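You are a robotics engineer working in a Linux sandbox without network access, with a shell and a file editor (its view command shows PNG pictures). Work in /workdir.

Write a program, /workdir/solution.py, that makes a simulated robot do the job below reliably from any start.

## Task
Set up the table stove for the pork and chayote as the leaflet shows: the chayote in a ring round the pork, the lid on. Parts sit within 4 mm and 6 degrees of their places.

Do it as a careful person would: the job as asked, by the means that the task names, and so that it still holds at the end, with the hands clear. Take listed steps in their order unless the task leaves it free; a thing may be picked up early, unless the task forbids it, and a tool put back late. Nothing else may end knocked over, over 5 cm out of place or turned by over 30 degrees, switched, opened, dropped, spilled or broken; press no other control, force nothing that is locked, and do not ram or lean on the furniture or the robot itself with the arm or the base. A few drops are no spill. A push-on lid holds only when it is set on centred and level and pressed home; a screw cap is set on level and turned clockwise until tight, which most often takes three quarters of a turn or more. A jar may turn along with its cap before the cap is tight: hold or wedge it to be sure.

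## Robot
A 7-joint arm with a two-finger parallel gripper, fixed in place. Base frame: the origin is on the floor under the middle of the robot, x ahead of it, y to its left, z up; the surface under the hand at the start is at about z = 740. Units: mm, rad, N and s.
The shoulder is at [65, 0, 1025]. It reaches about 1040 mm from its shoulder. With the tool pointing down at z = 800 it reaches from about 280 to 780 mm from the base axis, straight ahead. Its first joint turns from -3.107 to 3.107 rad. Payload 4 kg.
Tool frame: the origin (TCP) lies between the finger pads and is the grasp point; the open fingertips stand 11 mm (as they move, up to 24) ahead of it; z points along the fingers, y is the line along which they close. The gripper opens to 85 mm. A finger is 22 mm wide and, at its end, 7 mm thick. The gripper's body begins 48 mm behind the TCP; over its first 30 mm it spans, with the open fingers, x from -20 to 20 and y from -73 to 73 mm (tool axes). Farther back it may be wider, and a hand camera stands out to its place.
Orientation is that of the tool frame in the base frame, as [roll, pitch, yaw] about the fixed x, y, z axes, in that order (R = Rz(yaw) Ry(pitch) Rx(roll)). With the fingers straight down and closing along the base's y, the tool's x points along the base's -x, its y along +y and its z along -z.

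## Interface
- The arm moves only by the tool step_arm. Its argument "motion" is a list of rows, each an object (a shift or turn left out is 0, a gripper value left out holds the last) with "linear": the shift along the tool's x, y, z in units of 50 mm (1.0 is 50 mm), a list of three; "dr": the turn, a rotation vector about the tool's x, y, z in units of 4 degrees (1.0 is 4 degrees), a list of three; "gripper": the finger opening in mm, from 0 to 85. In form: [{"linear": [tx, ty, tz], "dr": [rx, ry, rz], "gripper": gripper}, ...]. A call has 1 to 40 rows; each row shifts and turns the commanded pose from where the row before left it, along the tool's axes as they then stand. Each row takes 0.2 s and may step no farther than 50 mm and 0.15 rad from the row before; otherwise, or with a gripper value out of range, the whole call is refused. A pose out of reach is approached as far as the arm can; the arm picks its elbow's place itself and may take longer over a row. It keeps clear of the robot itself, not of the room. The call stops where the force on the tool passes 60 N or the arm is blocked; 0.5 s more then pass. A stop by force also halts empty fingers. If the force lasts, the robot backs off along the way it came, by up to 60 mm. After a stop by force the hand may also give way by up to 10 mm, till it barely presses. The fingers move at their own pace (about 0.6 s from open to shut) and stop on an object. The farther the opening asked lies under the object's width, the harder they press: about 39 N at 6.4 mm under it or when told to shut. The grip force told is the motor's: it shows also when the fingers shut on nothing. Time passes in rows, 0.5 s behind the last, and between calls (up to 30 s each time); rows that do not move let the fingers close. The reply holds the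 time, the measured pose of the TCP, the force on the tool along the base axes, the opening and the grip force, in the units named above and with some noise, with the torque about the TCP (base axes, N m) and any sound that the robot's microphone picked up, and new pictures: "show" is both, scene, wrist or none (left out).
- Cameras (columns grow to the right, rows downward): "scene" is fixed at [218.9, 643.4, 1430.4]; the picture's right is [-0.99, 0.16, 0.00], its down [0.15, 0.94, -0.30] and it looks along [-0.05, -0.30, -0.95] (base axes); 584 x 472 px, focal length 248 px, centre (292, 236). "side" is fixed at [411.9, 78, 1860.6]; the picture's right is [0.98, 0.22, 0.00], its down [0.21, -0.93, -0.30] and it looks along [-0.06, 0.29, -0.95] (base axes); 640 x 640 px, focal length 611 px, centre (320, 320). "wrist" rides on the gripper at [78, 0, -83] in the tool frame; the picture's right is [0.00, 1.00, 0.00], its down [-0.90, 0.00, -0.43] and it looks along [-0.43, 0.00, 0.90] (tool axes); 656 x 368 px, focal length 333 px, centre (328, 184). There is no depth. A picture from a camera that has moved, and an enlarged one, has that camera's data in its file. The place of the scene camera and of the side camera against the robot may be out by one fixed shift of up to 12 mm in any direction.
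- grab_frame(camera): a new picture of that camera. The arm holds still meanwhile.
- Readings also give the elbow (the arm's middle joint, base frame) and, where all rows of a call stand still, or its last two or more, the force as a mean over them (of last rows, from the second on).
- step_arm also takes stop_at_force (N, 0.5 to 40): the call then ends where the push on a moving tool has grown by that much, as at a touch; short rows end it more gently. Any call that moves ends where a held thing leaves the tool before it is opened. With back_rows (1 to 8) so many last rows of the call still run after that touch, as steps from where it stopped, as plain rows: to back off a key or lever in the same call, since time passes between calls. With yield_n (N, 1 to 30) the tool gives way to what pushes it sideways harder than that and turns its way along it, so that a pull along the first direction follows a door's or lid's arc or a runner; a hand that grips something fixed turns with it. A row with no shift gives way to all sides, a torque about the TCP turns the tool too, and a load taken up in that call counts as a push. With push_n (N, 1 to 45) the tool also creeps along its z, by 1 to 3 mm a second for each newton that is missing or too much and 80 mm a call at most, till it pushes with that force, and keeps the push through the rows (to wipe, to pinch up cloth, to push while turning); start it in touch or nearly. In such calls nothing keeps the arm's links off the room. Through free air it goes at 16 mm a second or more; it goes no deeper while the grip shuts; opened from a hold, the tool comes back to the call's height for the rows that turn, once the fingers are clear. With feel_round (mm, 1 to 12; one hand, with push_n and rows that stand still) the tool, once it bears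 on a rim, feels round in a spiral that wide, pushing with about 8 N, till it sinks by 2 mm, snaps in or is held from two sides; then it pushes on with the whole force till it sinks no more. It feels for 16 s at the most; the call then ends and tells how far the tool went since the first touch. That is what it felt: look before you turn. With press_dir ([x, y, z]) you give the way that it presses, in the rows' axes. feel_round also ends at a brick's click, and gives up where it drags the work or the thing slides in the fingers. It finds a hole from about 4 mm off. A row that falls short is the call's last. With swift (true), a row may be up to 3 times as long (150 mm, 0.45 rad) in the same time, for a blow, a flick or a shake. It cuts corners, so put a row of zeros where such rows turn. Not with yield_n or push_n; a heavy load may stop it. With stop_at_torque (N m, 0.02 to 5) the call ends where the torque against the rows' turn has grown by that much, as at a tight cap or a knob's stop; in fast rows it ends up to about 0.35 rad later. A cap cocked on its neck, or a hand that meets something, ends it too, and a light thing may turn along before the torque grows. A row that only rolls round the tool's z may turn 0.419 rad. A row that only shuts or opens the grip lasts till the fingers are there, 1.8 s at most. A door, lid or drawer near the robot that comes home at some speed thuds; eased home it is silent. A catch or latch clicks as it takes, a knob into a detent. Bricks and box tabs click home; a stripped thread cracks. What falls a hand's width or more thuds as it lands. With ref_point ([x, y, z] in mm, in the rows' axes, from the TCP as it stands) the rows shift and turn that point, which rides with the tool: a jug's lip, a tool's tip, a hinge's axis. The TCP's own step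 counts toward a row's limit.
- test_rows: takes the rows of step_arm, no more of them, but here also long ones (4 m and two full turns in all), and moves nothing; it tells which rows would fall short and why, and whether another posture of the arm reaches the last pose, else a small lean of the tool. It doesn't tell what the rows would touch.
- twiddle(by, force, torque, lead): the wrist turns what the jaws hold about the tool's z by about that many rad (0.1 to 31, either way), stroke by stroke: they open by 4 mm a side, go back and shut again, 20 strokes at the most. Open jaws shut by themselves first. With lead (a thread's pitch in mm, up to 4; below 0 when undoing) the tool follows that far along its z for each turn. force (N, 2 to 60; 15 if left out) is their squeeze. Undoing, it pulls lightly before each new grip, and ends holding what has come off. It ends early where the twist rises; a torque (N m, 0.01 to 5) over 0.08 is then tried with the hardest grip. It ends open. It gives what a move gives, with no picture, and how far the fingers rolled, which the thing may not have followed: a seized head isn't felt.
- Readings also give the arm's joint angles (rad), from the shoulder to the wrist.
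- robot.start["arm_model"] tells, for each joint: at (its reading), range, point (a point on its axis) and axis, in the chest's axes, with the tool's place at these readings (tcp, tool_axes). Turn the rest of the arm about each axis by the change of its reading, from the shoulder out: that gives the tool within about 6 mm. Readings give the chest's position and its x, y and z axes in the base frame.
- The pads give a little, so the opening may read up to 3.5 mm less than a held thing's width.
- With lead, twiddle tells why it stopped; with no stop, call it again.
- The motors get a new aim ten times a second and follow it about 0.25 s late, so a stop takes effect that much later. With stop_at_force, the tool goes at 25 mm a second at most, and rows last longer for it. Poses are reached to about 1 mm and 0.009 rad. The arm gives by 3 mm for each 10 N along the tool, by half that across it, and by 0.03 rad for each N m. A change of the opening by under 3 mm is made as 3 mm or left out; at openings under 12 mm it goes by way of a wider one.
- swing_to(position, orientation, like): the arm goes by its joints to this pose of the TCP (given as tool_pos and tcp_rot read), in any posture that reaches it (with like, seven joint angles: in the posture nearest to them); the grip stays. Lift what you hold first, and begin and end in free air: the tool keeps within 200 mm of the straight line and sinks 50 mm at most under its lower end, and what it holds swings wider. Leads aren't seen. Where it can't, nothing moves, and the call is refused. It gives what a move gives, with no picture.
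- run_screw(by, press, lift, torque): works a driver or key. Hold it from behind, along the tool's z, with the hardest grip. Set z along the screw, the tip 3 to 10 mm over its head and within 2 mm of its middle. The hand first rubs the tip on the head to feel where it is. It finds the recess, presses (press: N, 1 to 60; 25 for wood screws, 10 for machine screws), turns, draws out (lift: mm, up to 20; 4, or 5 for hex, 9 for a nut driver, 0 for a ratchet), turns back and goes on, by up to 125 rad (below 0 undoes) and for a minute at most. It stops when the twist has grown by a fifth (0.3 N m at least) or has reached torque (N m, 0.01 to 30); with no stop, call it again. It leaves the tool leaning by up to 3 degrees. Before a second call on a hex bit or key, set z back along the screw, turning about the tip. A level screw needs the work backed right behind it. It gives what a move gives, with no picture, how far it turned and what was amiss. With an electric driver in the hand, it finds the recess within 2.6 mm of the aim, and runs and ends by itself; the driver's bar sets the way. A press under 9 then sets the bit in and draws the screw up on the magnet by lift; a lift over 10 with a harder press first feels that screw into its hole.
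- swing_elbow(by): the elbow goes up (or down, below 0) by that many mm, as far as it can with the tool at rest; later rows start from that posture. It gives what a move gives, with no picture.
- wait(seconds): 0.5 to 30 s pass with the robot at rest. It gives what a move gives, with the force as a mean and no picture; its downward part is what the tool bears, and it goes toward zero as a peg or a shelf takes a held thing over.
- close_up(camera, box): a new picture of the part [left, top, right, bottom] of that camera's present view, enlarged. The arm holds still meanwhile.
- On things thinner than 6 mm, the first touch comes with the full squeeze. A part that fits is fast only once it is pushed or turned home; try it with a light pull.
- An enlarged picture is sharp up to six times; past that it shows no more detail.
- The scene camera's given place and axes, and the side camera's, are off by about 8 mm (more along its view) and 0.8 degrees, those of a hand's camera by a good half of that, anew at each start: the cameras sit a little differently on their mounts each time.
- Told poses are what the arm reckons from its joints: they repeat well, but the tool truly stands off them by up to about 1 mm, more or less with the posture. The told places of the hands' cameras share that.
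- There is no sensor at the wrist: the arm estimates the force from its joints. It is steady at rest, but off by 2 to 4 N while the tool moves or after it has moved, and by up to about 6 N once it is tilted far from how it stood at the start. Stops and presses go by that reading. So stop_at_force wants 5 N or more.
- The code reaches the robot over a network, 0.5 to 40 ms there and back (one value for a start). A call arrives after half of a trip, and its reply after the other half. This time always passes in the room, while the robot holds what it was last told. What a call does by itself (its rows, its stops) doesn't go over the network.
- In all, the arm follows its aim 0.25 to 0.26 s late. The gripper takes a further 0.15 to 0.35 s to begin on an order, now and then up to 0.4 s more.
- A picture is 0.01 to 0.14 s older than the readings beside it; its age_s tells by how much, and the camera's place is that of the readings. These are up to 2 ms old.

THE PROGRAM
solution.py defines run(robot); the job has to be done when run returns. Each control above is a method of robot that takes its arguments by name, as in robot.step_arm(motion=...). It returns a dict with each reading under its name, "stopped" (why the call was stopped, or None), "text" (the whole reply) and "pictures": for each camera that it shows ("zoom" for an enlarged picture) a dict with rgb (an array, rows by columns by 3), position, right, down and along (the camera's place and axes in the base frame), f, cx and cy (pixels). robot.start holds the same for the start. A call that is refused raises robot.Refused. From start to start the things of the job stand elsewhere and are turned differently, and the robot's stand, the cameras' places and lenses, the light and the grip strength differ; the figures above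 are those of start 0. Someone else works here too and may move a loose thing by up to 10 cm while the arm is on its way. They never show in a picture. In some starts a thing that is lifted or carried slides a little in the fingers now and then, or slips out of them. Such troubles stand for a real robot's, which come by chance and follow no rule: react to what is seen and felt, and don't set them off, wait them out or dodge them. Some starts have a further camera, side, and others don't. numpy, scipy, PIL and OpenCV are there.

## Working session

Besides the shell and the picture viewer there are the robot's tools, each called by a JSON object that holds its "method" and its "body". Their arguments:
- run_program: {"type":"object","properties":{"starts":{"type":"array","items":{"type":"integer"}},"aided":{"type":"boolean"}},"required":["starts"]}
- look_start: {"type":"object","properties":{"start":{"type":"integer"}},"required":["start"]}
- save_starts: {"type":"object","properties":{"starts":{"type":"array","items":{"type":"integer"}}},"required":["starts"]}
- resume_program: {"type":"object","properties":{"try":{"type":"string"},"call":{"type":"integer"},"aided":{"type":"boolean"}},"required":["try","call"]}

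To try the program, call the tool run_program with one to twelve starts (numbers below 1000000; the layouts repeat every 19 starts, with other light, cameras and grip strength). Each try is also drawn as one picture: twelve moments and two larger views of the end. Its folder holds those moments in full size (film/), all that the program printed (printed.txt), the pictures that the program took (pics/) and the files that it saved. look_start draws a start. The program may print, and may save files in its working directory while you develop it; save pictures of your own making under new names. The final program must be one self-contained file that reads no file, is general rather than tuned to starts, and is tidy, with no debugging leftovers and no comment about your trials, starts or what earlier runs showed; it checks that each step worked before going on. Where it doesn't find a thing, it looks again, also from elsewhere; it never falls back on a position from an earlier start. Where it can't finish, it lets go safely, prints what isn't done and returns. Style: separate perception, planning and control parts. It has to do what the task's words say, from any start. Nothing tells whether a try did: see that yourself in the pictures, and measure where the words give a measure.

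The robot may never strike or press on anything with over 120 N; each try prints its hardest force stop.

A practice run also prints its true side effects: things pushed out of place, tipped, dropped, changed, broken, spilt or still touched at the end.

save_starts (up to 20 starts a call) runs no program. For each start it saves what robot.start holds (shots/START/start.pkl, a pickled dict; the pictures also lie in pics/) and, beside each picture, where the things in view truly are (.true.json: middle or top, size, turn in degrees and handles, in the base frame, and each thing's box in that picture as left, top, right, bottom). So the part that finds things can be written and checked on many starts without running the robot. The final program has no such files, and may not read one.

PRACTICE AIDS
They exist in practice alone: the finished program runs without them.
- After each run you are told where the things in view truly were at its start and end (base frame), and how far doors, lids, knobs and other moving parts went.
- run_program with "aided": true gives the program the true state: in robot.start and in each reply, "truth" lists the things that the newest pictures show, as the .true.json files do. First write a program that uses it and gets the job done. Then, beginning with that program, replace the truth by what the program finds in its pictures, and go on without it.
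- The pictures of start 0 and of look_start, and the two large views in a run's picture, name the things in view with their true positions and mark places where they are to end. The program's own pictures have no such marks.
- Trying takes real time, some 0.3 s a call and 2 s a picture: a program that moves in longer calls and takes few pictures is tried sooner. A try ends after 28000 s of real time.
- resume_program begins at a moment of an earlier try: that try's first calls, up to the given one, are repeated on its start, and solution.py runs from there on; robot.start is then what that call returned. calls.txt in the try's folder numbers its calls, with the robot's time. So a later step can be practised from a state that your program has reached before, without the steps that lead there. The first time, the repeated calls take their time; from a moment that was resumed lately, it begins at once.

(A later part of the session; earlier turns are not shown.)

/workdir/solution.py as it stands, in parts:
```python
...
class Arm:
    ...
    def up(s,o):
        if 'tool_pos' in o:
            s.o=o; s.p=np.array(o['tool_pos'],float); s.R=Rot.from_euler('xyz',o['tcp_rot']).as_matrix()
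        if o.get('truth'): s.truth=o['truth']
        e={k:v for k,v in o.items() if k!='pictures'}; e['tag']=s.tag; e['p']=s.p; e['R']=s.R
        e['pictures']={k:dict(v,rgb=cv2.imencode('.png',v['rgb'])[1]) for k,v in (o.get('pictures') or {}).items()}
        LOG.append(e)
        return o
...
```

View /tmp/a.png

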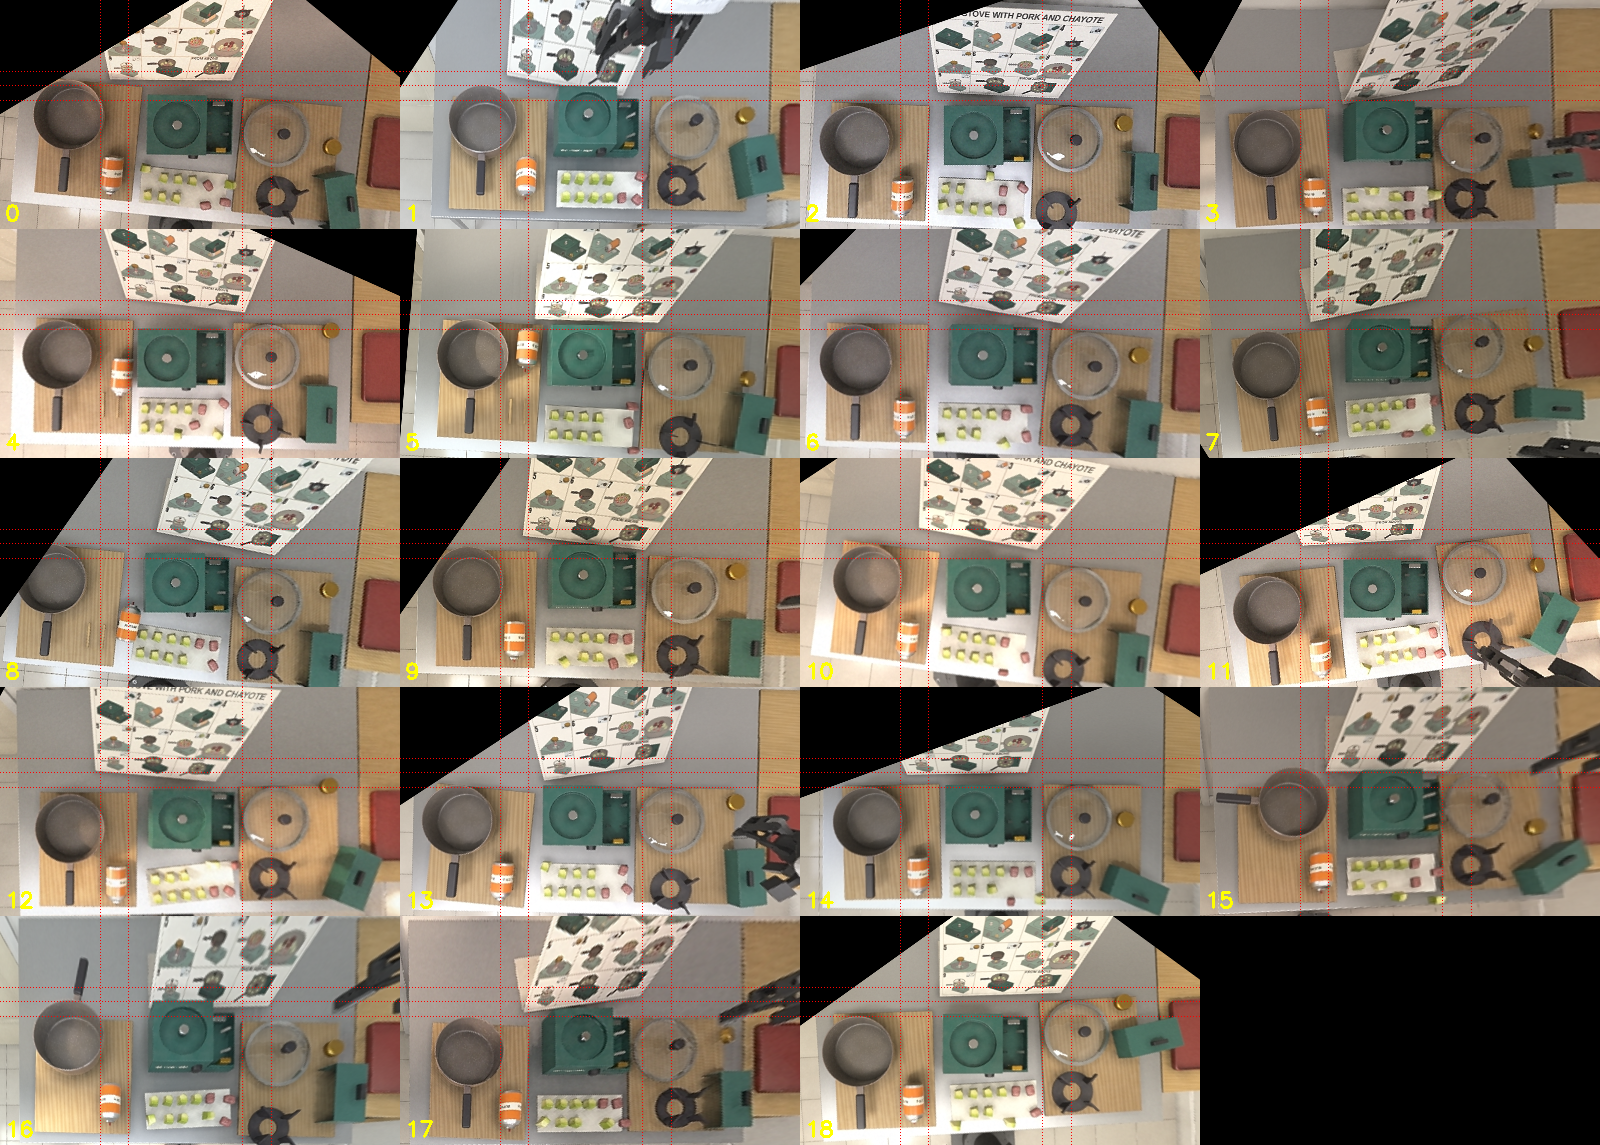

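```bash
mkdir -p /workdir/dev/src; cd /workdir/dev/src
cat > 1_geometry.py <<'E'
"""Sets up the table stove as its leaflet shows.

Cartridge, cover, pan support, burner head, pan, eight chayote pieces in a ring, three pork
pieces inside it, lid. Each part is found with the hand camera, fitted with a model of its
outline, picked, checked in the hand, set down and measured again in its place.

Sections: geometry, models, perception, planning, control, job.
Lengths are in mm and angles in degrees unless a name says otherwise; a pose is a 4 x 4 matrix.
"""
from dataclasses import dataclass, field
from functools import cached_property, lru_cache
from itertools import product

import cv2
import numpy as np
from numpy.linalg import inv, norm
from scipy import ndimage
from scipy.spatial import ConvexHull
from scipy.spatial.transform import Rotation


# ======================================================================================
# Geometry
# ======================================================================================

def frame(axes, origin):
    pose = np.eye(4)
    pose[:3, :3], pose[:3, 3] = axes, origin
    return pose


def shift(x=0.0, y=0.0, z=0.0):
    return frame(np.eye(3), (x, y, z))


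def turn(x=0.0, y=0.0, z=0.0):
    """The turn by a rotation vector."""
    return frame(cv2.Rodrigues(np.radians([x, y, z]))[0], 0)


def upright(x, y, z, yaw=0.0):
    return shift(x, y, z) @ turn(z=yaw)


def apply(pose, points):
    return np.asarray(points, float) @ pose[:3, :3].T + pose[:3, 3]


def nudged(pose, step):
    """The pose after a step (shift, rotation vector) along its own axes."""
    return pose @ shift(*step[:3]) @ turn(*step[3:])


def step_between(start, end):
    change = inv(start) @ end
    return np.r_[change[:3, 3], Rotation.from_matrix(change[:3, :3]).as_rotvec(degrees=True)]


def apart(a, b):
    """Distance and angle between two poses."""
    step = step_between(a, b)
    return norm(step[:3]), norm(step[3:])


def tilt(pose):
    return np.degrees(np.arccos(np.clip(pose[2, 2], -1, 1)))


def heading(vector):
    return np.degrees(np.arctan2(vector[1], vector[0]))


def wrapped(angle):
    return (angle + 180) % 360 - 180


def ramp(value, zero, one):
    return np.clip((value - zero) / (one - zero), 0, 1)


def box(x0, x1, y0, y1, z0, z1):
    return np.array(list(product((x0, x1), (y0, y1), (z0, z1))), float)


def bevelled_box(x0, x1, y0, y1, z0, z1, bevel):
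    inset = bevel * np.array([[0, 0, 1, -1, 1, -1], [1, -1, 0, 0, 1, -1], [1, -1, 1, -1, 0, 0]])
    return np.vstack([box(*limits) for limits in inset + (x0, x1, y0, y1, z0, z1)])


def rectangle(x0, x1, y0, y1, z):
    return np.array([(x0, y0, z), (x1, y0, z), (x1, y1, z), (x0, y1, z)], float)


def circle(radius, z, x=0.0, sides=48):
    angles = np.arange(sides) * 2 * np.pi / sides
    return np.c_[x + radius * np.cos(angles), radius * np.sin(angles), np.full(sides, z)]


def lathe(profile, x=0.0, sides=32):
    return np.vstack([circle(radius, z, x, sides) for radius, z in profile])


def grid(xs, ys, z):
    return np.array(list(product(xs, ys, [z])), float)


class Body:
    """A union of convex solids, each given by its corners."""

    def __init__(self, solids):
        self.hulls = [ConvexHull(corners) for corners in solids]
        self.planes = [np.unique(hull.equations.round(4), axis=0) for hull in self.hulls]
        self.corners = np.vstack(solids)

    def surface(self, spacing):
        """Points spread over the solids' faces."""
        points = [self.corners]
        for hull in self.hulls:
            for a, b, c in hull.points[hull.simplices]:
                n = int(np.ceil(max(norm(b - a), norm(c - a)) / spacing))
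                i, j = np.nonzero(np.add.outer(np.arange(n + 1), np.arange(n + 1)) <= n)
                points.append(a + np.outer(i / n, b - a) + np.outer(j / n, c - a))
        points = np.vstack(points)
        cells = np.round(points / (0.7 * spacing)) @ (1e8, 1e4, 1)
        return points[np.unique(cells, return_index=True)[1]]

    def distance(self, points):
        """A lower bound of each point's distance from the body; negative inside."""
        return np.min([(points @ p[:, :3].T + p[:, 3]).max(-1) for p in self.planes], axis=0)

    def hides(self, points, eye, margin):
        """Which points the body, grown by the margin, hides from the eye."""
        hidden = np.zeros(len(points), bool)
        for planes in self.planes:
            at_point = points @ planes[:, :3].T + planes[:, 3] - margin
            fall = at_point - (planes[:, :3] @ eye + planes[:, 3] - margin)
            crossing = at_point / np.where(abs(fall) < 1e-9, 1e-9, fall)
            enter = np.where(fall >= 0, crossing, 0).max(1, initial=0)
            leave = np.where(fall < 0, crossing, 1).min(1, initial=1)
            hidden |= enter < leave
        return hidden


class Outline:
    """Short pieces of edge that show in a picture: rims of convex solids, and sharp loops."""

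    def __init__(self, solids, loops=(), spacing=5.0):
        edges = []
        for corners in solids:
            hull = ConvexHull(corners)
            for i, others in enumerate(hull.neighbors):
                for j in others[others > i]:
                    normals = hull.equations[[i, j], :3]
                    if normals[0] @ normals[1] < 0.9999:
                        a, b = corners[np.intersect1d(hull.simplices[i], hull.simplices[j])]
                        edges.append((a, b, normals))
        for loop in loops:
            edges += [(a, b, np.zeros((2, 3))) for a, b in zip(loop, np.roll(loop, 1, axis=0))]
        pieces = []
        for a, b, normals in edges:
            n = max(1, round(norm(b - a) / spacing))
            pieces += [(a + (b - a) * (k + 0.5) / n, (b - a) / n, *normals) for k in range(n)]
        self.points, self.spans, self.left, self.right = np.swapaxes(pieces, 0, 1)

    def facing(self, eye):
        """Middles and spans of the pieces that are edges as seen from the eye."""
        sight = eye - self.points
        on_rim = (sight * self.left).sum(1) * (sight * self.right).sum(1) <= 0
        return self.points[on_rim], self.spans[on_rim]


E
cat > 2_models.py <<'E'
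# ======================================================================================
# Models: the parts, their places on the leaflet, the hand
# ======================================================================================

TABLE = 740.0       # rough height of the table; the stove's fit gives the exact one
BOARD = 10.0        # thickness of the boards that the parts lie on


@dataclass(frozen=True)
class Colour:
    hue: float          # Lab hue
    leeway: float       # how far the hue may differ
    strength: float     # least chroma, as a share of the lightness


@dataclass(eq=False)
class Kind:
    name: str
    body: Body
    outline: Outline
    face: float                     # height of what shows best from above
    colour: Colour = None
    paint: np.ndarray = None        # points that have the colour
    period: float = 360.0           # the yaw after which it looks the same
    spin_axis: int = None           # the axis about which it is round
    lookalikes: tuple = (0,)        # yaws that are easily mixed up
    soft: bool = False

    @cached_property
    def cloud(self):
        return self.body.surface(2.5 if self.soft else 5.0)

    def bottom(self, pose):
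        return apply(pose, self.body.corners)[:, 2].min()

    def resting(self, pose, height):
        """The pose, raised or lowered till its lowest point is at that height."""
        return shift(z=height - self.bottom(pose)) @ pose


TEAL = Colour(185, 40, 0.10)
HOB = -50.0         # x of the burner's axis in the stove's frame


def stove_kind():
    """Origin on the table; x towards the cartridge bay, y away from the knob."""
    housing, bay = box(-142.4, 42.4, -92.4, 92.4, 6.5, 81.3), box(30, 142, -92.4, 92.4, 6.5, 33.5)
    fittings = [box(80, 112, -83.7, -70, 30, 56.7), box(-10, 30, -106.5, -92, 22, 62),
                lathe([(14.2, 70), (14.2, 87)], HOB, 12)]
    loops = [rectangle(-142.4, 42.4, -92.4, 92.4, 81.3), circle(72.3, 81.3, HOB, 72),
             circle(14.2, 87, HOB, 24), rectangle(80, 112, -83.7, -70, 56.7)]
    paint = grid(range(-130, 140, 12), range(-80, 81, 16), 81)
    return Kind("stove", Body([housing, bay] + fittings), Outline([housing, bay], loops), 81,
                TEAL, paint)


def cartridge_kind():
    """Origin in the middle; the valve points along -y."""
    lying = turn(x=-90)
    profiles = ([(32.8, 65.2), (33.3, 57.6), (33.3, -31.6), (27.8, -42.1), (16.4, -49)],
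                [(16, -49), (16, -54.2)], [(2.8, -54.2), (2.8, -65)])
    solids = [apply(lying, lathe(profile)) for profile in profiles]
    bands = [apply(lying, circle(33.3, y, sides=32)) for y in (-27, 3, 27.5, 57.6)]
    paint = grid(range(-24, 25, 6), (-21, -15, -9, -3, 34, 40, 46, 52), 25)
    return Kind("gas cartridge", Body(solids), Outline(solids, bands), 18, Colour(57, 16, 0.55),
                paint, spin_axis=1, lookalikes=(0, 180))


def cover_kind():
    """Origin in the middle of its lower edge; the grip bar is on the +x side."""
    solids = [box(-48.8, 48.8, -92.3, 92.3, 0, 49.5), bevelled_box(12, 26, -25, 25, 48.5, 65, 2)]
    loops = [rectangle(-48.8, 48.8, -92.3, 92.3, 49.5)]
    paint = grid(range(-40, 41, 8), range(-80, 81, 8), 49.5)
    paint = paint[(abs(paint[:, 0] - 19) > 14) | (abs(paint[:, 1]) > 30)]
    return Kind("cartridge cover", Body(solids), Outline(solids, loops), 49.5, TEAL, paint,
                lookalikes=(0, 180))


def support_kind():
    """Origin under the middle of the ring; the arms lie on the diagonals."""
    foot = [(r, y, z) for y in (-2.9, 2.9) for r, z in ((51, 5.6), (68, 5.6), (68, 34), (40, 34))]
    solids = [apply(turn(z=yaw), piece) for yaw in range(45, 360, 90)
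              for piece in (box(40, 85.6, -2.9, 2.9, 33, 41.5), foot)]
    solids.append(lathe([(70.9, 0), (70.9, 5.6)], sides=64))
    return Kind("pan support", Body(solids), Outline(solids, [circle(30.3, 5.6)], 4), 8,
                period=90, lookalikes=range(0, 90, 10))


def burner_kind():
    solids = [lathe([(26.8, 0), (27.5, 11), (27.5, 13), (24.6, 16)])]
    paint = lathe([(7, 16), (14, 16), (21, 16)], sides=12)
    return Kind("burner head", Body(solids), Outline(solids, [circle(24.6, 16, sides=32)]), 13,
                Colour(82, 20, 0.55), paint, period=1, spin_axis=2)


def pan_kind():
    """Origin under the middle of the bowl; the handle points along -y."""
    profile = [(91.5, 0), (101.4, 9.2), (110, 62)]
    section = [(r, 0, z) for r, z in profile + [(107, 62)]]
    wall = [np.vstack([apply(turn(z=yaw + side), section) for side in (0, 15)])
            for yaw in range(0, 360, 15)]
    handle = [bevelled_box(-13.5, 13.5, -244, -133, 44, 61, 3), box(-10.7, 10.7, -133, -108, 45, 54)]
    floor = lathe([(91.5, 0), (95, 4.5)], sides=24)
    outline = Outline([lathe(profile, sides=96)] + handle, [circle(110, 62, sides=96)])
    return Kind("pan", Body(wall + handle + [floor]), outline, 60)


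def lid_kind():
    knob = lathe([(15.1, 38.3), (17.6, 40.8), (17.6, 49.7), (15.1, 52.2)])
    dome = lathe([(104, 0), (112, 6), (112, 10.4), (100, 11.1), (55, 22), (10, 26)], sides=24)
    loops = [circle(112, 10.4, sides=96), circle(100.6, 11.1, sides=96)]
    glass = dome[norm(dome[:, :2], axis=1) < 101]
    rim = dome[norm(dome[:, :2], axis=1) > 101]
    return Kind("lid", Body([knob, glass, rim]), Outline([knob], loops), 10, period=1, spin_axis=2)


def food_kind(name, corners, colour):
    """Origin in the middle; x along the piece."""
    solids = [np.array(corners)]
    return Kind(name, Body(solids), Outline(solids, spacing=2.0), 0, colour, soft=True)


STOVE, CARTRIDGE, COVER, SUPPORT = stove_kind(), cartridge_kind(), cover_kind(), support_kind()
BURNER, PAN, LID = burner_kind(), pan_kind(), lid_kind()
CHAYOTE = food_kind("chayote piece", [
    (-19.5, -14.0, -13.4), (20.7, -16.0, -13.4), (15.0, 12.9, -13.4), (-15.4, 15.2, -13.4),
    (-13.7, -10.9, 13.0), (6.4, -12.1, 9.6), (15.1, -3.8, 7.2), (12.6, 9.4, 6.5),
    (-11.2, 10.1, 10.9)], Colour(117, 22, 0.13))
PORK = food_kind("pork piece", [
    (-17.2, -8.2, 5.5), (-18.0, 10.4, -5.2), (-18.5, 9.3, 3.8), (17.9, -8.1, -4.5),
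    (18.2, -10.3, 5.5), (14.5, 11.5, -2.0), (16.3, 8.7, 5.7), (-12.2, -12.8, -5.9),
    (-13.6, -12.4, 4.0), (-14.3, 11.4, -6.1), (-8.6, 13.3, 5.1), (11.9, -13.9, -6.9),
    (16.7, -12.0, 5.4), (10.2, 13.3, -5.4), (10.3, 13.2, 4.8), (-16.3, -11.1, -5.7),
    (-10.3, -11.2, 7.8), (-13.2, 10.0, -8.2), (-12.5, 9.0, 6.9), (16.8, -10.8, -6.0),
    (12.1, -10.6, 8.2), (15.0, 10.2, -8.2), (14.8, 11.4, 3.2), (0.7, 14.2, 0.3),
    (1.8, -14.0, 4.0), (0.0, 0.0, 8.5), (17.3, 4.1, 3.1), (-18.4, 1.7, 0.8),
    (-12.0, -9.0, -8.2), (12.0, -10.0, -8.2)], Colour(18, 30, 0.17))

PAN_PLACE = upright(HOB, 0, 112, -50)
PAN_FLOOR = 117.0


def ring(kind, radius, angles):
    return [kind.resting(upright(HOB, 0, 0, a) @ upright(radius, 0, 0, 90), PAN_FLOOR + 0.4)
            for a in angles]


# The leaflet's steps: each kind of part with its places in the stove's frame.
STEPS = [
    (CARTRIDGE, [upright(96, -1, 45)]),
    (COVER, [upright(93.5, 0, 33.7)]),
    (SUPPORT, [upright(HOB, 0, 70)]),
    (BURNER, [upright(HOB, 0, 85)]),
    (PAN, [PAN_PLACE]),
    (CHAYOTE, ring(CHAYOTE, 67.7, (90, 135, 45, 180, 0, 225, 315, 270))),
    (PORK, ring(PORK, 27.0, (90, 210, 330))),
    (LID, [upright(HOB, 0, 168.5)]),
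]

SHOULDER = np.array([60.0, 0.0, 1025.0])
UPPER_ARM, FOREARM, HAND_LENGTH = 421.0, 314.0, 310.0
DOWN = turn(x=180)                                              # fingers down, camera ahead
CAMERA = shift(77, 0, -83) @ turn(y=-25.5) @ turn(z=90)         # roughly, in the tool's frame


def fingertip(gap):
    """How far the fingertips stand ahead of the tool's origin."""
    return np.sqrt(57 ** 2 - (gap / 2 - 5.2) ** 2) - 32.3


@lru_cache(maxsize=None)
def fingers(gap):
    """Both fingers with their links, in the tool's frame."""
    y, z = gap / 2, fingertip(gap)
    link = np.radians(34) - np.arcsin((y - 5.2) / 57)
    joint_y, joint_z = 30.6 + 31.7 * np.cos(link), -83 + 31.7 * np.sin(link)
    pad = [(y, z), (y + 7.5, z), (y + 13, z - 6), (y + 15, z - 40), (y, z - 40)]
    knuckle = [(y + 2, z - 37), (y + 15, z - 37), (y + 29, z - 45), (y + 32, z - 50),
               (joint_y + 7, joint_z), (joint_y + 4, joint_z - 9), (25, -90), (8, -75)]
    return Body([np.array([(x, side * a, b) for a, b in section for x in (-half, half)])
                 for side in (-1, 1) for section, half in ((pad, 11), (knuckle, 18))])


PALM = Body([
    box(-20, 20, -35, 35, -80, -60), box(-38, 38, -42, 42, -145, -78),
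    box(-66, -30, -28, 28, -155, -95), box(30, 80, -50, 50, -195, -135),
    apply(CAMERA, box(-22, 22, -22, 22, -32, 0)), lathe([(48, -135), (52, -340)], sides=10)])


E
cat > 5_control.py <<'E'
# ======================================================================================
# Control
# ======================================================================================

class Blocked(Exception):
    """The arm did not get where it was sent."""


class Slipped(Exception):
    """The held part left the fingers."""


class Arm:
    def __init__(self, robot):
        self.robot = robot
        self.holding = False
        self._read(robot.start)

    def _read(self, reply):
        self.pose = frame(Rotation.from_euler("xyz", reply["tcp_rot"]).as_matrix(), reply["tool_pos"])
        self.gap, self.squeeze = reply["finger_gap"], reply["gripper_force"]
        self.joints = np.degrees(reply["joint angles"])
        self.stopped = reply["stopped"] or ""

    def _rows(self, goals, pace):
        rows, here, twist = [], self.pose, self.joints[6]
        for goal in goals:
            for pose in way(here, goal, pace, min(8.0, pace / 5), twist):
                step = step_between(here, pose)
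                rows.append({"linear": list(step[:3] / 50), "dr": list(step[3:] / 4)})
                here = pose
            rows.append({"linear": [0, 0, 0]})
            twist = wrist_twist(goal)
        return rows

    def _run(self, rows, **options):
        for first in range(0, len(rows), 40):
            self._read(self.robot.step_arm(motion=rows[first:first + 40], **options))
            if self.holding and ("left the tool" in self.stopped or not self.feels_part()):
                self.holding = False
                raise Slipped
            if self.stopped:
                return

    def feels_part(self):
        return self.gap > 1.2 and self.squeeze > 1.0

    def is_at(self, goal, distance=4.0):
        off, angle = apart(self.pose, goal)
        return off < distance and angle < 2.5

    def move(self, *goals, pace=45.0):
        """Through free air; the pace is the length of a row."""
        self._run(self._rows(goals, pace))
        if not self.is_at(goals[-1]):
            raise Blocked

    def travel(self, goal):
        """High over everything, by way of the joints where the straight way falls short."""
        try:
            self.move(goal)
        except Blocked:
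            self.swing(goal)
        if abs(self.joints[2]) > 30:
            self.swing(goal)

    def swing(self, goal):
        """To the pose, with the elbow straight up."""
        angles = Rotation.from_matrix(goal[:3, :3]).as_euler("xyz")
        try:
            self._read(self.robot.swing_to(position=list(goal[:3, 3]), orientation=list(angles),
                                           like=list(np.radians(posture(goal)))))
        except self.robot.Refused:
            pass
        if not self.is_at(goal):
            raise Blocked

    def creep(self, goal, force=7.0, pace=4.0):
        """Slowly, till there or in touch; tells whether it got there.

        The force reading is rough, so a stop counts only if a second go gains no ground.
        """
        for _ in range(6):
            before = apart(self.pose, goal)[0]
            self._run(self._rows([goal], pace), stop_at_force=force)
            if not self.stopped or self.is_at(goal, 1.0):
                return self.is_at(goal)
            if before - apart(self.pose, goal)[0] < 1.0:
                break
        return False

    def close(self, gap):
        self._run([{"gripper": float(gap)}])
        if self.gap > gap + 1 and self.squeeze < 3:
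            self._run([{"linear": [0, 0, 0]}] * 3)
        self.holding = self.feels_part()

    def open(self, gap):
        self.holding = False
        for _ in range(2):
            if abs(self.gap - gap) > 1.5:
                self._run([{"gripper": float(gap)}])

    def picture(self, window=None):
        """The hand camera's picture, or an enlarged window of it."""
        if window is None:
            return self.robot.grab_frame(camera="wrist")["pictures"]["wrist"]
        return self.robot.close_up(camera="wrist", box=window)["pictures"]["zoom"]


E
cat > 4_planning.py <<'E'
# ======================================================================================
# Planning
# ======================================================================================

OVERHEAD = TABLE + 290      # the tool clears everything on the table at this height


def wrist(tool):
    """The wrist's place, from the shoulder."""
    return apply(tool, (0, 0, -HAND_LENGTH)) - SHOULDER


def lean_and_yaw(tool):
    """Splits the tool's orientation into a lean (a level rotation vector) and a yaw."""
    axis = np.cross((0, 0, -1), tool[:3, 2])
    lean = axis / max(norm(axis), 1e-9) * (180 - tilt(tool))
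    return lean, heading((turn(*-lean) @ tool)[:, 0])


def wrist_twist(tool):
    return wrapped(lean_and_yaw(tool)[1] - heading(wrist(tool)))


def posture(tool):
    """The joint angles that give the pose with the elbow straight up."""
    reach = wrist(tool)
    cosine = (reach @ reach - UPPER_ARM ** 2 - FOREARM ** 2) / (2 * UPPER_ARM * FOREARM)
    bend = np.arccos(np.clip(cosine, -1, 1))
    rise = np.arctan2(FOREARM * np.sin(bend), UPPER_ARM + FOREARM * np.cos(bend))
    shoulder, elbow = np.degrees([np.arctan2(norm(reach[:2]), reach[2]) - rise, bend])
    hand = inv(turn(z=heading(reach)) @ turn(y=shoulder + elbow)) @ tool
    roll = heading(hand[:, 2])
    last = inv(turn(z=roll) @ turn(y=tilt(hand))) @ hand
    return np.array([heading(reach), shoulder, 0, elbow, -roll, tilt(hand), -heading(-last[:, 0])])


def strain(tool):
    """0 for an easy pose, more towards the arm's limits, infinite beyond them."""
    reach = norm(wrist(tool))
    if not 256 < reach < 727:
        return np.inf
    joints = posture(tool)
    twist = max(abs(wrist_twist(tool)), abs(wrist_twist(tool) + wrapped(joints[6] - wrist_twist(tool))))
    if twist > 167 or joints[5] > 112:
        return np.inf
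    return (3 * ramp(reach, 705, 727) + 2 * ramp(reach, 285, 256) + 2 * ramp(twist, 140, 167)
            + 3 * ramp(abs(joints[4]), 60, 120) + twist / 400)


def way(start, end, pace, swivel, twist=0.0):
    """Poses along the straight line, turning the way round that keeps the last joint in range."""
    (lean0, yaw0), (lean1, _) = lean_and_yaw(start), lean_and_yaw(end)
    twist0 = twist + wrapped(wrist_twist(start) - twist)
    yaw = wrist_twist(end) - twist0 + wrapped(heading(wrist(end)) - heading(wrist(start)))
    line = end[:3, 3] - start[:3, 3]
    n = int(np.ceil(max(1, norm(line) / pace, (abs(yaw) + norm(lean1 - lean0)) / swivel)))
    return [shift(*start[:3, 3] + t * line) @ turn(*lean0 + t * (lean1 - lean0))
            @ turn(z=yaw0 + t * yaw) @ DOWN for t in np.arange(1, n + 1) / n]


def raised(tool, height):
    """The pose at that height or above, drawn in towards the robot as far as its reach asks."""
    tool = shift(z=max(0.0, height - tool[2, 3])) @ tool
    reach = wrist(tool)
    level = norm(reach[:2])
    excess = max(0.0, level - np.sqrt(724 ** 2 - reach[2] ** 2))
    return shift(*-excess * reach[:2] / level) @ tool


def viewpoint(target, bearing, slant, yaw=0.0, height=OVERHEAD):
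    """The tool's pose for a view of the target from a bearing, at a slant from straight above.

    Bearing and yaw count from the line that leads from the robot to the target.
    """
    outward = heading(target - SHOULDER)
    lean = turn(z=outward + bearing) @ turn(y=slant) @ turn(z=-outward - bearing)
    tool = lean @ turn(z=outward + yaw) @ DOWN @ turn(y=17)
    offset = apply(tool, CAMERA[:3, 3])
    distance = (height + offset[2] - target[2]) / lean[2, 2]
    return shift(*target + distance * lean[:3, 2] - offset) @ tool


E
cd ..; cat > build.py <<'E'
"""build.py [dev files...]: concatenates src/* (+ dev wrappers) into solution.py"""
import sys,glob
s=''.join(open(f).read() for f in sorted(glob.glob('/workdir/dev/src/*.py')))
open('/workdir/dev/sol.py','w').write(s)
for f in sys.argv[1:]: s+='\n\n'+open('/workdir/dev/'+f).read()
open('/workdir/solution.py','w').write(s)
E
cat > logwrap.py <<'E'
# ---- dev logging
import pickle, time, sys, io, traceback
LOG=[]; TAG=['start']; TRUTH=[None]
class Spy:
    def __init__(s,r): s._r=r; s.Refused=r.Refused; s.start=r.start; s.last=r.start; s._log('start',{},r.start)
    def _log(s,n,kw,o):
        if 'tool_pos' in o: s.last=o
        if o.get('truth'): TRUTH[0]=o['truth']
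        e={k:v for k,v in o.items() if k!='pictures'}; e['tag']=TAG[0]; e['call']=n
        e['kw']={k:(len(v) if k=='motion' else v) for k,v in kw.items()}
        e['tool']=frame(Rotation.from_euler('xyz',s.last['tcp_rot']).as_matrix(),s.last['tool_pos']); e['gap']=s.last['finger_gap']
        e['pictures']={k:dict(v,rgb=cv2.imencode('.png',v['rgb'])[1]) for k,v in (o.get('pictures') or {}).items() if k in('wrist','zoom')}
        LOG.append(e)
    def __getattr__(s,n):
        def f(**kw):
            try: o=getattr(s._r,n)(**kw)
            except s.Refused as e: print('REFUSED',n,e); raise
            s._log(n,kw,o); return o
        return f
def logged(fn):
    def run(robot):
        out=sys.stdout; sys.stdout=open('dev.txt','w',buffering=1)
        try: fn(Spy(robot))
        except Exception: print(traceback.format_exc()); raise
        finally: pickle.dump(LOG,open('log.pkl','wb')); sys.stdout.close(); sys.stdout=out
    return run
E
cat > x_survey.py <<'E'
@logged
def run(robot):
    a=Arm(robot); T0=robot.start['truth']
    a.swing(viewpoint(apply(upright(60,0,TABLE,heading(a.pose[:3,3]-SHOULDER)),(600,0,0)),180,12,height=TABLE+400)); print(a.joints.round(),posture(a.pose).round())
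    def go(p):
        if strain(p)>99: print('skip',TAG[0]); return False
        a.travel(p); print(TAG[0],a.joints.round(),posture(a.pose).round(),robot.last['t']); return True
    def zoom(c,rad):
        q=apply(inv(a.pose@CAMERA),c); u,v=q[:2]/q[2]*333+(328,184); h=np.clip(rad*333/q[2],31,184); w=h*656/368
        u=np.clip(u,w,656-w); v=np.clip(v,h,368-h); a.picture([int(u-w),int(v-h),int(u+w),int(v+h)])
    TAG[0]='sweep'
    for az in range(-50,101,25):
        go(viewpoint(apply(upright(60,0,TABLE,az),(600,0,0)),180,12,height=TABLE+400)); a.picture()
    TAG[0]='calib'; c=np.array(T0[0]['centre'])+(0,0,30)
    for b,s,y in ((180,5,0),(0,12,0),(100,22,100),(160,28,155),(-160,28,-155),(-100,22,-100),(180,25,0)):
        if go(viewpoint(c,b,s,y)): a.picture()
    for i in (1,2,3,4,5,6,9,12,14):
        t=T0[i]; TAG[0]='look%d'%i; c=np.array(t['centre'])
        for b,s in ((110,27),(-110,27),(180,25)):
            if go(viewpoint(c,b,s)): zoom(c,{1:85,2:120,3:100,4:50,5:190}.get(i,70))
E
python build.py logwrap.py x_survey.py; time python -c "
from sol import *
for k in (STOVE,CARTRIDGE,COVER,SUPPORT,BURNER,PAN,LID,CHAYOTE,PORK): print(k.name,len(k.cloud),len(k.outline.points))
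for r in (210,400,690,820):
    c=np.array([60+r,0,800.]); print(r,[round(strain(viewpoint(c,b,s,y)),1) for b,s,y in ((180,5,0),(0,12,0),(100,22,100),(160,28,155),(180,25,0),(110,27,0),(130,27,0),(0,20,0))])
p=viewpoint(np.array([660,0,740.]),180,12,height=1140); print(p.round(2),posture(p))
"
```

```text
stove 13285 874
gas cartridge 2261 1312
cartridge cover 4287 510
pan support 3626 816
burner head 643 288
pan 11145 2012
lid 8858 448
chayote piece 1191 227
pork piece 996 530
210 [np.float64(0.0), np.float64(0.0), np.float64(0.2), np.float64(0.3), inf, np.float64(0.2), np.float64(0.3), np.float64(0.0)]
400 [np.float64(0.0), np.float64(0.0), np.float64(0.2), np.float64(1.0), inf, np.float64(0.2), np.float64(0.2), np.float64(0.0)]
690 [np.float64(0.0), inf, inf, np.float64(1.3), np.float64(0.0), np.float64(0.1), np.float64(0.1), inf]
820 [np.float64(0.0), inf, inf, inf, np.float64(0.0), np.float64(0.1), np.float64(0.1), inf]
[[ 8.7000e-01 -0.0000e+00  4.8000e-01  5.2451e+02]
 [ 0.0000e+00 -1.0000e+00 -0.0000e+00 -0.0000e+00]
 [ 4.8000e-01  0.0000e+00 -8.7000e-01  1.1400e+03]
 [ 0.0000e+00  0.0000e+00  0.0000e+00  1.0000e+00]] [7.60032826e-15 2.93445688e-01 0.00000000e+00 9.60810553e+01
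 9.88537716e-15 5.46254990e+01 2.62464750e-15]
real	0m0.606s
user	0m0.607s
sys	0m0.097s
```

```bash
cd /workdir/dev; python - <<'E'
s=open('src/4_planning.py').read()
i=s.index('def viewpoint')
s=s[:i]+'''def viewpoint(target, beyond, left, yaw=0.0, height=OVERHEAD):
    """The tool's pose for a view of the target, as near as the arm allows to the one asked.

    The camera stands beyond and left of the target by those angles, as seen from the robot.
    """
    outward = turn(z=heading(target - SHOULDER))
    for change in sorted(range(-48, 49, 4), key=abs):
        lean = outward @ turn(-left, beyond + change)
        tool = lean @ turn(z=yaw) @ DOWN @ turn(y=17)
        offset = apply(tool, CAMERA[:3, 3])
        distance = (height + offset[2] - target[2]) / lean[2, 2]
        tool = shift(*target + distance * lean[:3, 2] - offset) @ tool
        if strain(tool) < 3:
            return tool
    return None


'''
s=s.replace("if not 256 < reach < 727:","if not 256 < reach < 727 or norm(wrist(tool)[:2]) < 180:")
open('src/4_planning.py','w').write(s)
s=open('x_survey.py').read()
s=s.replace(",180,12,height",",-10,0,height").replace("if strain(p)>99","if p is None")
s=s.replace("((180,5,0),(0,12,0),(100,22,100),(160,28,155),(-160,28,-155),(-100,22,-100),(180,25,0))","((-25,10,150),(0,22,90),(12,0,0),(-25,0,0),(0,-22,-90),(-25,-10,-150))")
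s=s.replace("((110,27),(-110,27),(180,25))","((0,27),(0,-27),(-28,0))")
open('x_survey.py','w').write(s)
E
python build.py logwrap.py x_survey.py
```

```text
(no output)
```

{"method": "run_program", "body": {"starts": [22,33], "aided": true}}

```text
start 22: the program ran to its end; ended at 198 s after 101 calls; force stops 0; side effects: none; picture: runs/012_start22/film.png
truly, at the start (base frame, mm): table stove middle [568.0, 111.0, 784.0], turned -90.0 degrees; gas cartridge middle [361.0, 369.0, 783.0], turned -86.0 degrees; cartridge cover middle [451.0, -412.0, 779.0], turned -174.0 degrees; stove pan support middle [355.0, -161.0, 771.0], turned -89.0 degrees; brass burner head middle [587.0, -409.0, 756.0], turned 59.0 degrees; small deep pan middle [469.0, 525.0, 781.0], turned -86.0 degrees; raw chayote piece middle [360.0, 232.0, 764.0], turned 1.0 degrees; raw chayote piece middle [296.0, 231.0, 764.0], turned 9.0 degrees; raw chayote piece middle [382.0, 164.0, 764.0], turned 94.0 degrees; raw chayote piece middle [297.0, 182.0, 764.0], turned 2.0 degrees; raw chayote piece middle [370.0, -51.0, 764.0], turned -170.0 degrees; raw chayote piece middle [298.0, 133.0, 764.0], turned -6.0 degrees; raw chayote piece middle [364.0, 86.0, 764.0], turned 2.0 degrees; raw chayote piece middle [300.0, 84.0, 764.0], turned 9.0 degrees; pork collar piece middle [364.0, 37.0, 759.0], turned -7.0 degrees; pork collar piece middle [300.0, 35.0, 759.0], turned 2.0 degrees
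truly, at the end (base frame, mm): table stove middle [568.0, 111.0, 784.0], turned -90.0 degrees; gas cartridge middle [361.0, 369.0, 783.0], turned -86.0 degrees; cartridge cover middle [451.0, -412.0, 779.0], turned -174.0 degrees; stove pan support middle [355.0, -161.0, 771.0], turned -89.0 degrees; brass burner head middle [587.0, -409.0, 756.0], turned 59.0 degrees; small deep pan middle [469.0, 525.0, 781.0], turned -86.0 degrees; raw chayote piece middle [360.0, 232.0, 764.0], turned 1.0 degrees; raw chayote piece middle [296.0, 231.0, 764.0], turned 9.0 degrees; raw chayote piece middle [382.0, 164.0, 764.0], turned 94.0 degrees; raw chayote piece middle [297.0, 182.0, 764.0], turned 2.0 degrees; raw chayote piece middle [370.0, -51.0, 764.0], turned -170.0 degrees; raw chayote piece middle [298.0, 133.0, 764.0], turned -6.0 degrees; raw chayote piece middle [364.0, 86.0, 764.0], turned 2.0 degrees; raw chayote piece middle [300.0, 84.0, 764.0], turned 9.0 degrees; pork collar piece middle [364.0, 37.0, 759.0], turned -7.0 degrees; pork collar piece middle [300.0, 35.0, 759.0], turned 2.0 degrees

start 33: the program ran to its end; ended at 155 s after 95 calls; force stops 0; side effects: none; picture: runs/012_start33/film.png
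truly, at the start (base frame, mm): table stove middle [420.0, 590.0, 784.0], turned -45.0 degrees; gas cartridge middle [113.0, 614.0, 783.0], turned -43.0 degrees; cartridge cover middle [595.0, 76.0, 780.0], turned -157.0 degrees; stove pan support middle [478.0, 245.0, 771.0], turned -45.0 degrees; brass burner head middle [747.0, 255.0, 758.0], turned 42.0 degrees; small deep pan middle [85.0, 802.0, 781.0], turned -43.0 degrees; raw chayote piece middle [211.0, 533.0, 764.0], turned 45.0 degrees; raw chayote piece middle [166.0, 488.0, 764.0], turned 53.0 degrees; raw chayote piece middle [246.0, 499.0, 764.0], turned 37.0 degrees; raw chayote piece middle [200.0, 453.0, 764.0], turned 45.0 degrees; raw chayote piece middle [280.0, 464.0, 764.0], turned 53.0 degrees; raw chayote piece middle [254.0, 406.0, 764.0], turned -38.0 degrees; raw chayote piece middle [315.0, 429.0, 764.0], turned 45.0 degrees; raw chayote piece middle [346.0, 263.0, 759.0], turned 48.0 degrees; pork collar piece middle [349.0, 394.0, 759.0], turned 37.0 degrees; pork collar piece middle [268.0, 327.0, 755.0], turned 43.0 degrees
truly, at the end (base frame, mm): table stove middle [420.0, 590.0, 784.0], turned -45.0 degrees; gas cartridge middle [113.0, 614.0, 783.0], turned -43.0 degrees; cartridge cover middle [595.0, 76.0, 780.0], turned -157.0 degrees; stove pan support middle [478.0, 245.0, 771.0], turned -45.0 degrees; brass burner head middle [747.0, 255.0, 758.0], turned 42.0 degrees; small deep pan middle [85.0, 802.0, 781.0], turned -43.0 degrees; raw chayote piece middle [211.0, 533.0, 764.0], turned 45.0 degrees; raw chayote piece middle [166.0, 488.0, 764.0], turned 53.0 degrees; raw chayote piece middle [246.0, 499.0, 764.0], turned 37.0 degrees; raw chayote piece middle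 [200.0, 453.0, 764.0], turned 45.0 degrees; raw chayote piece middle [280.0, 464.0, 764.0], turned 53.0 degrees; raw chayote piece middle [254.0, 406.0, 764.0], turned -38.0 degrees; raw chayote piece middle [315.0, 429.0, 764.0], turned 45.0 degrees; raw chayote piece middle [346.0, 263.0, 759.0], turned 48.0 degrees; pork collar piece middle [349.0, 394.0, 759.0], turned 37.0 degrees; pork collar piece middle [268.0, 327.0, 755.0], turned 43.0 degrees
```

```bash
cd /workdir; ls runs; head -24 runs/012*/dev.txt; tail -3 runs/013*/dev.txt; grep -c swing runs/01[23]*/calls.txt
```

```text
002_start0
003_start1
004_start1
005_start16
006_start1
007_start3
008_start1
009_start1
010_start1
011_start1
012_start22
012_start33
==> runs/012_start22/dev.txt <==
[54.  4.  3. 92. -1. 58.  1.] [50.  4.  0. 91. -0. 58.  0.]
sweep [-43.   3.   8.  92.  -1.  58.   1.] [-50.   4.   0.  92.  -0.  58.   0.] 15.1
sweep [-29.   4.  -4.  92.   1.  58.  -1.] [-25.   4.   0.  92.   0.  58.  -1.] 17.0
sweep [-21.   5. -23.  91.   3.  58.  -2.] [ 0.  4.  0. 92.  0. 58. -0.] 18.9
sweep [23.  3. -2. 92.  0. 58.  0.] [25.  3.  0. 92.  0. 58.  0.] 23.1
sweep [ 36.   4. -15.  91.   2.  58.  -1.] [50.  4.  0. 91. -0. 58. -0.] 25.0
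sweep [ 49.   5. -28.  91.   4.  58.  -3.] [75.  3.  0. 92.  0. 57. -0.] 26.8
sweep [91.  4. -9. 91.  1. 58. -1.] [100.   4.   0.  91.   0.  58.  -0.] 30.8
calib [ 14.  16.  -1.  92.   3.  63. 146.] [ 16.  16.   0.  92.   3.  63. 146.] 37.1
calib [24. 30. 10. 69. -0. 81. 87.] [19. 30.  0. 69.  5. 81. 83.] 39.7
calib [ 30.  26.  29.  78. -13.  74.  11.] [13. 25.  0. 77.  0. 73. -1.] 43.0
calib [ 36. -11.  20. 132.  14.  21. -14.] [ 12. -10.   0. 132.  -1.  20.   1.] 44.8
calib [  6.  30.   1.  68.  -5.  82. -82.] [  6.  31.   0.  68.  -5.  82. -83.] 51.5
calib [  19.   16.   13.   93.   -7.   63. -142.] [   9.   16.    0.   92.   -3.   62. -146.] 54.0
look1 [ 87.  19.  -1.  95.  34.  72. -46.] [ 89.  19.   0.  95.  34.  71. -46.] 62.4
look1 [  4.  20. -12.  95. -29.  69.  42.] [ 13.  19.   0.  95. -33.  72.  46.] 65.1
look1 [ 12. -14. -29. 130. -22.  32.  24.] [ 52. -13.   0. 131.   2.  29.  -2.] 66.9
look2 [-11.  29.   7.  79.  30.  72. -35.] [-15.  30.   0.  79.  33.  74. -37.] 71.6
look2 [-80.  29.  -2.  80. -32.  72.  37.] [-78.  29.   0.  80. -33.  73.  38.] 74.2
look2 [-48.  -8.  -1. 133.  -1.  15.   2.] [-46.  -8.   0. 132.   1.  15.  -1.] 79.9
look3 [  6.   8. -21. 110.  33.  77. -64.] [ 25.   7.   0. 111.  31.  76. -61.] 83.5
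look3 [-77.   7.   6. 111. -31.  76.  62.] [-82.   7.   0. 111. -30.  76.  61.] 92.0
REFUSED swing_to it found no way there; nothing moved
look3 [-93. -21. -43. 123. -23.  58.  31.] [-28. -14.   0. 124.   1.  53.  -1.] 94.6

==> runs/012_start33/dev.txt <==
[ 7.  3.  4. 92. -1. 58.  1.] [ 3.  4.  0. 92.  0. 58. -0.]
sweep [-41.   3.  10.  92.  -1.  57.   1.] [-50.   3.   0.  92.  -0.  57.   0.] 12.5
sweep [-27.   4.  -2.  92.   1.  58.  -1.] [-25.   4.   0.  92.   0.  58.  -1.] 14.3
sweep [-13.   4. -14.  91.   1.  58.  -1.] [-0.  4.  0. 92. -0. 58.  0.] 16.1
sweep [  2.   5. -25.  91.   3.  58.  -3.] [25.  4.  0. 92.  0. 58. -0.] 17.8
sweep [47.  4. -3. 92.  0. 58.  0.] [50.  4.  0. 92.  0. 58.  0.] 22.1
sweep [ 60.   4. -17.  91.   2.  58.  -2.] [75.  3.  0. 92.  0. 57. -1.] 24.0
REFUSED swing_to it found no way there; nothing moved
sweep [ 72.   5. -30.  91.   3.  58.  -3.] [100.   4.   0.  92.  -1.  58.   1.] 26.4
calib [ 60.  40.  -2.  53.   3.  77. 148.] [ 61.  40.   0.  53.   2.  77. 148.] 32.9
calib [67. 47. 10. 39. -2. 87. 89.] [64. 47.  0. 38.  6. 87. 86.] 35.3
calib [ 66.  47.  23.  39. -18.  86.   8.] [59. 47.  0. 39. -0. 85.  0.] 38.8
calib [ 80.  10.  24. 116. -20.  14.  19.] [ 59.  10.   0. 115.   2.  13.  -3.] 41.0
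calib [ 53.  47.   0.  39.  -6.  87. -85.] [ 53.  47.   0.  39.  -6.  87. -86.] 47.5
calib [  62.   39.   13.   54.  -11.   77. -143.] [  57.   39.    0.   53.   -2.   77. -148.] 49.9
look1 [102.  37. -23.  69.  45.  81. -40.] [114.  35.   0.  70.  33.  75. -33.] 55.8
look1 [ 57.  34.   2.  70. -33.  75.  34.] [ 56.  34.   0.  70. -32.  75.  33.] 61.0
look1 [ 65.  -5. -18. 133. -22.   7.  22.] [ 85.  -5.   0. 133.  -2.   7.   2.] 63.5
look2 [ 45.  26.   7.  85.  30.  71. -38.] [ 41.  26.   0.  85.  33.  72. -40.] 67.8
look2 [-29.  26.  -6.  84. -31.  71.  39.] [-25.  26.   0.  84. -33.  72.  41.] 70.4
look2 [-23.  -8. -27. 128. -14.  23.  15.] [  9.  -8.   0. 129.   1.  22.  -1.] 72.3
look3 [ 69.  20.   2.  93.  32.  72. -45.] [ 68.  21.   0.  93.  33.  72. -45.] 77.8
look3 [-14.  21.  -9.  93. -31.  70.  44.] [ -8.  21.   0.  93. -34.  72.  46.] 81.2
look3 [ -4. -13. -26. 129. -19.  31.  21.] [ 30. -12.   0. 130.   0.  29.   0.] 83.0
runs/012_start22/calls.txt:20
runs/012_start33/calls.txt:13tail: cannot open 'runs/013*/dev.txt' for reading: No such file or directory
```

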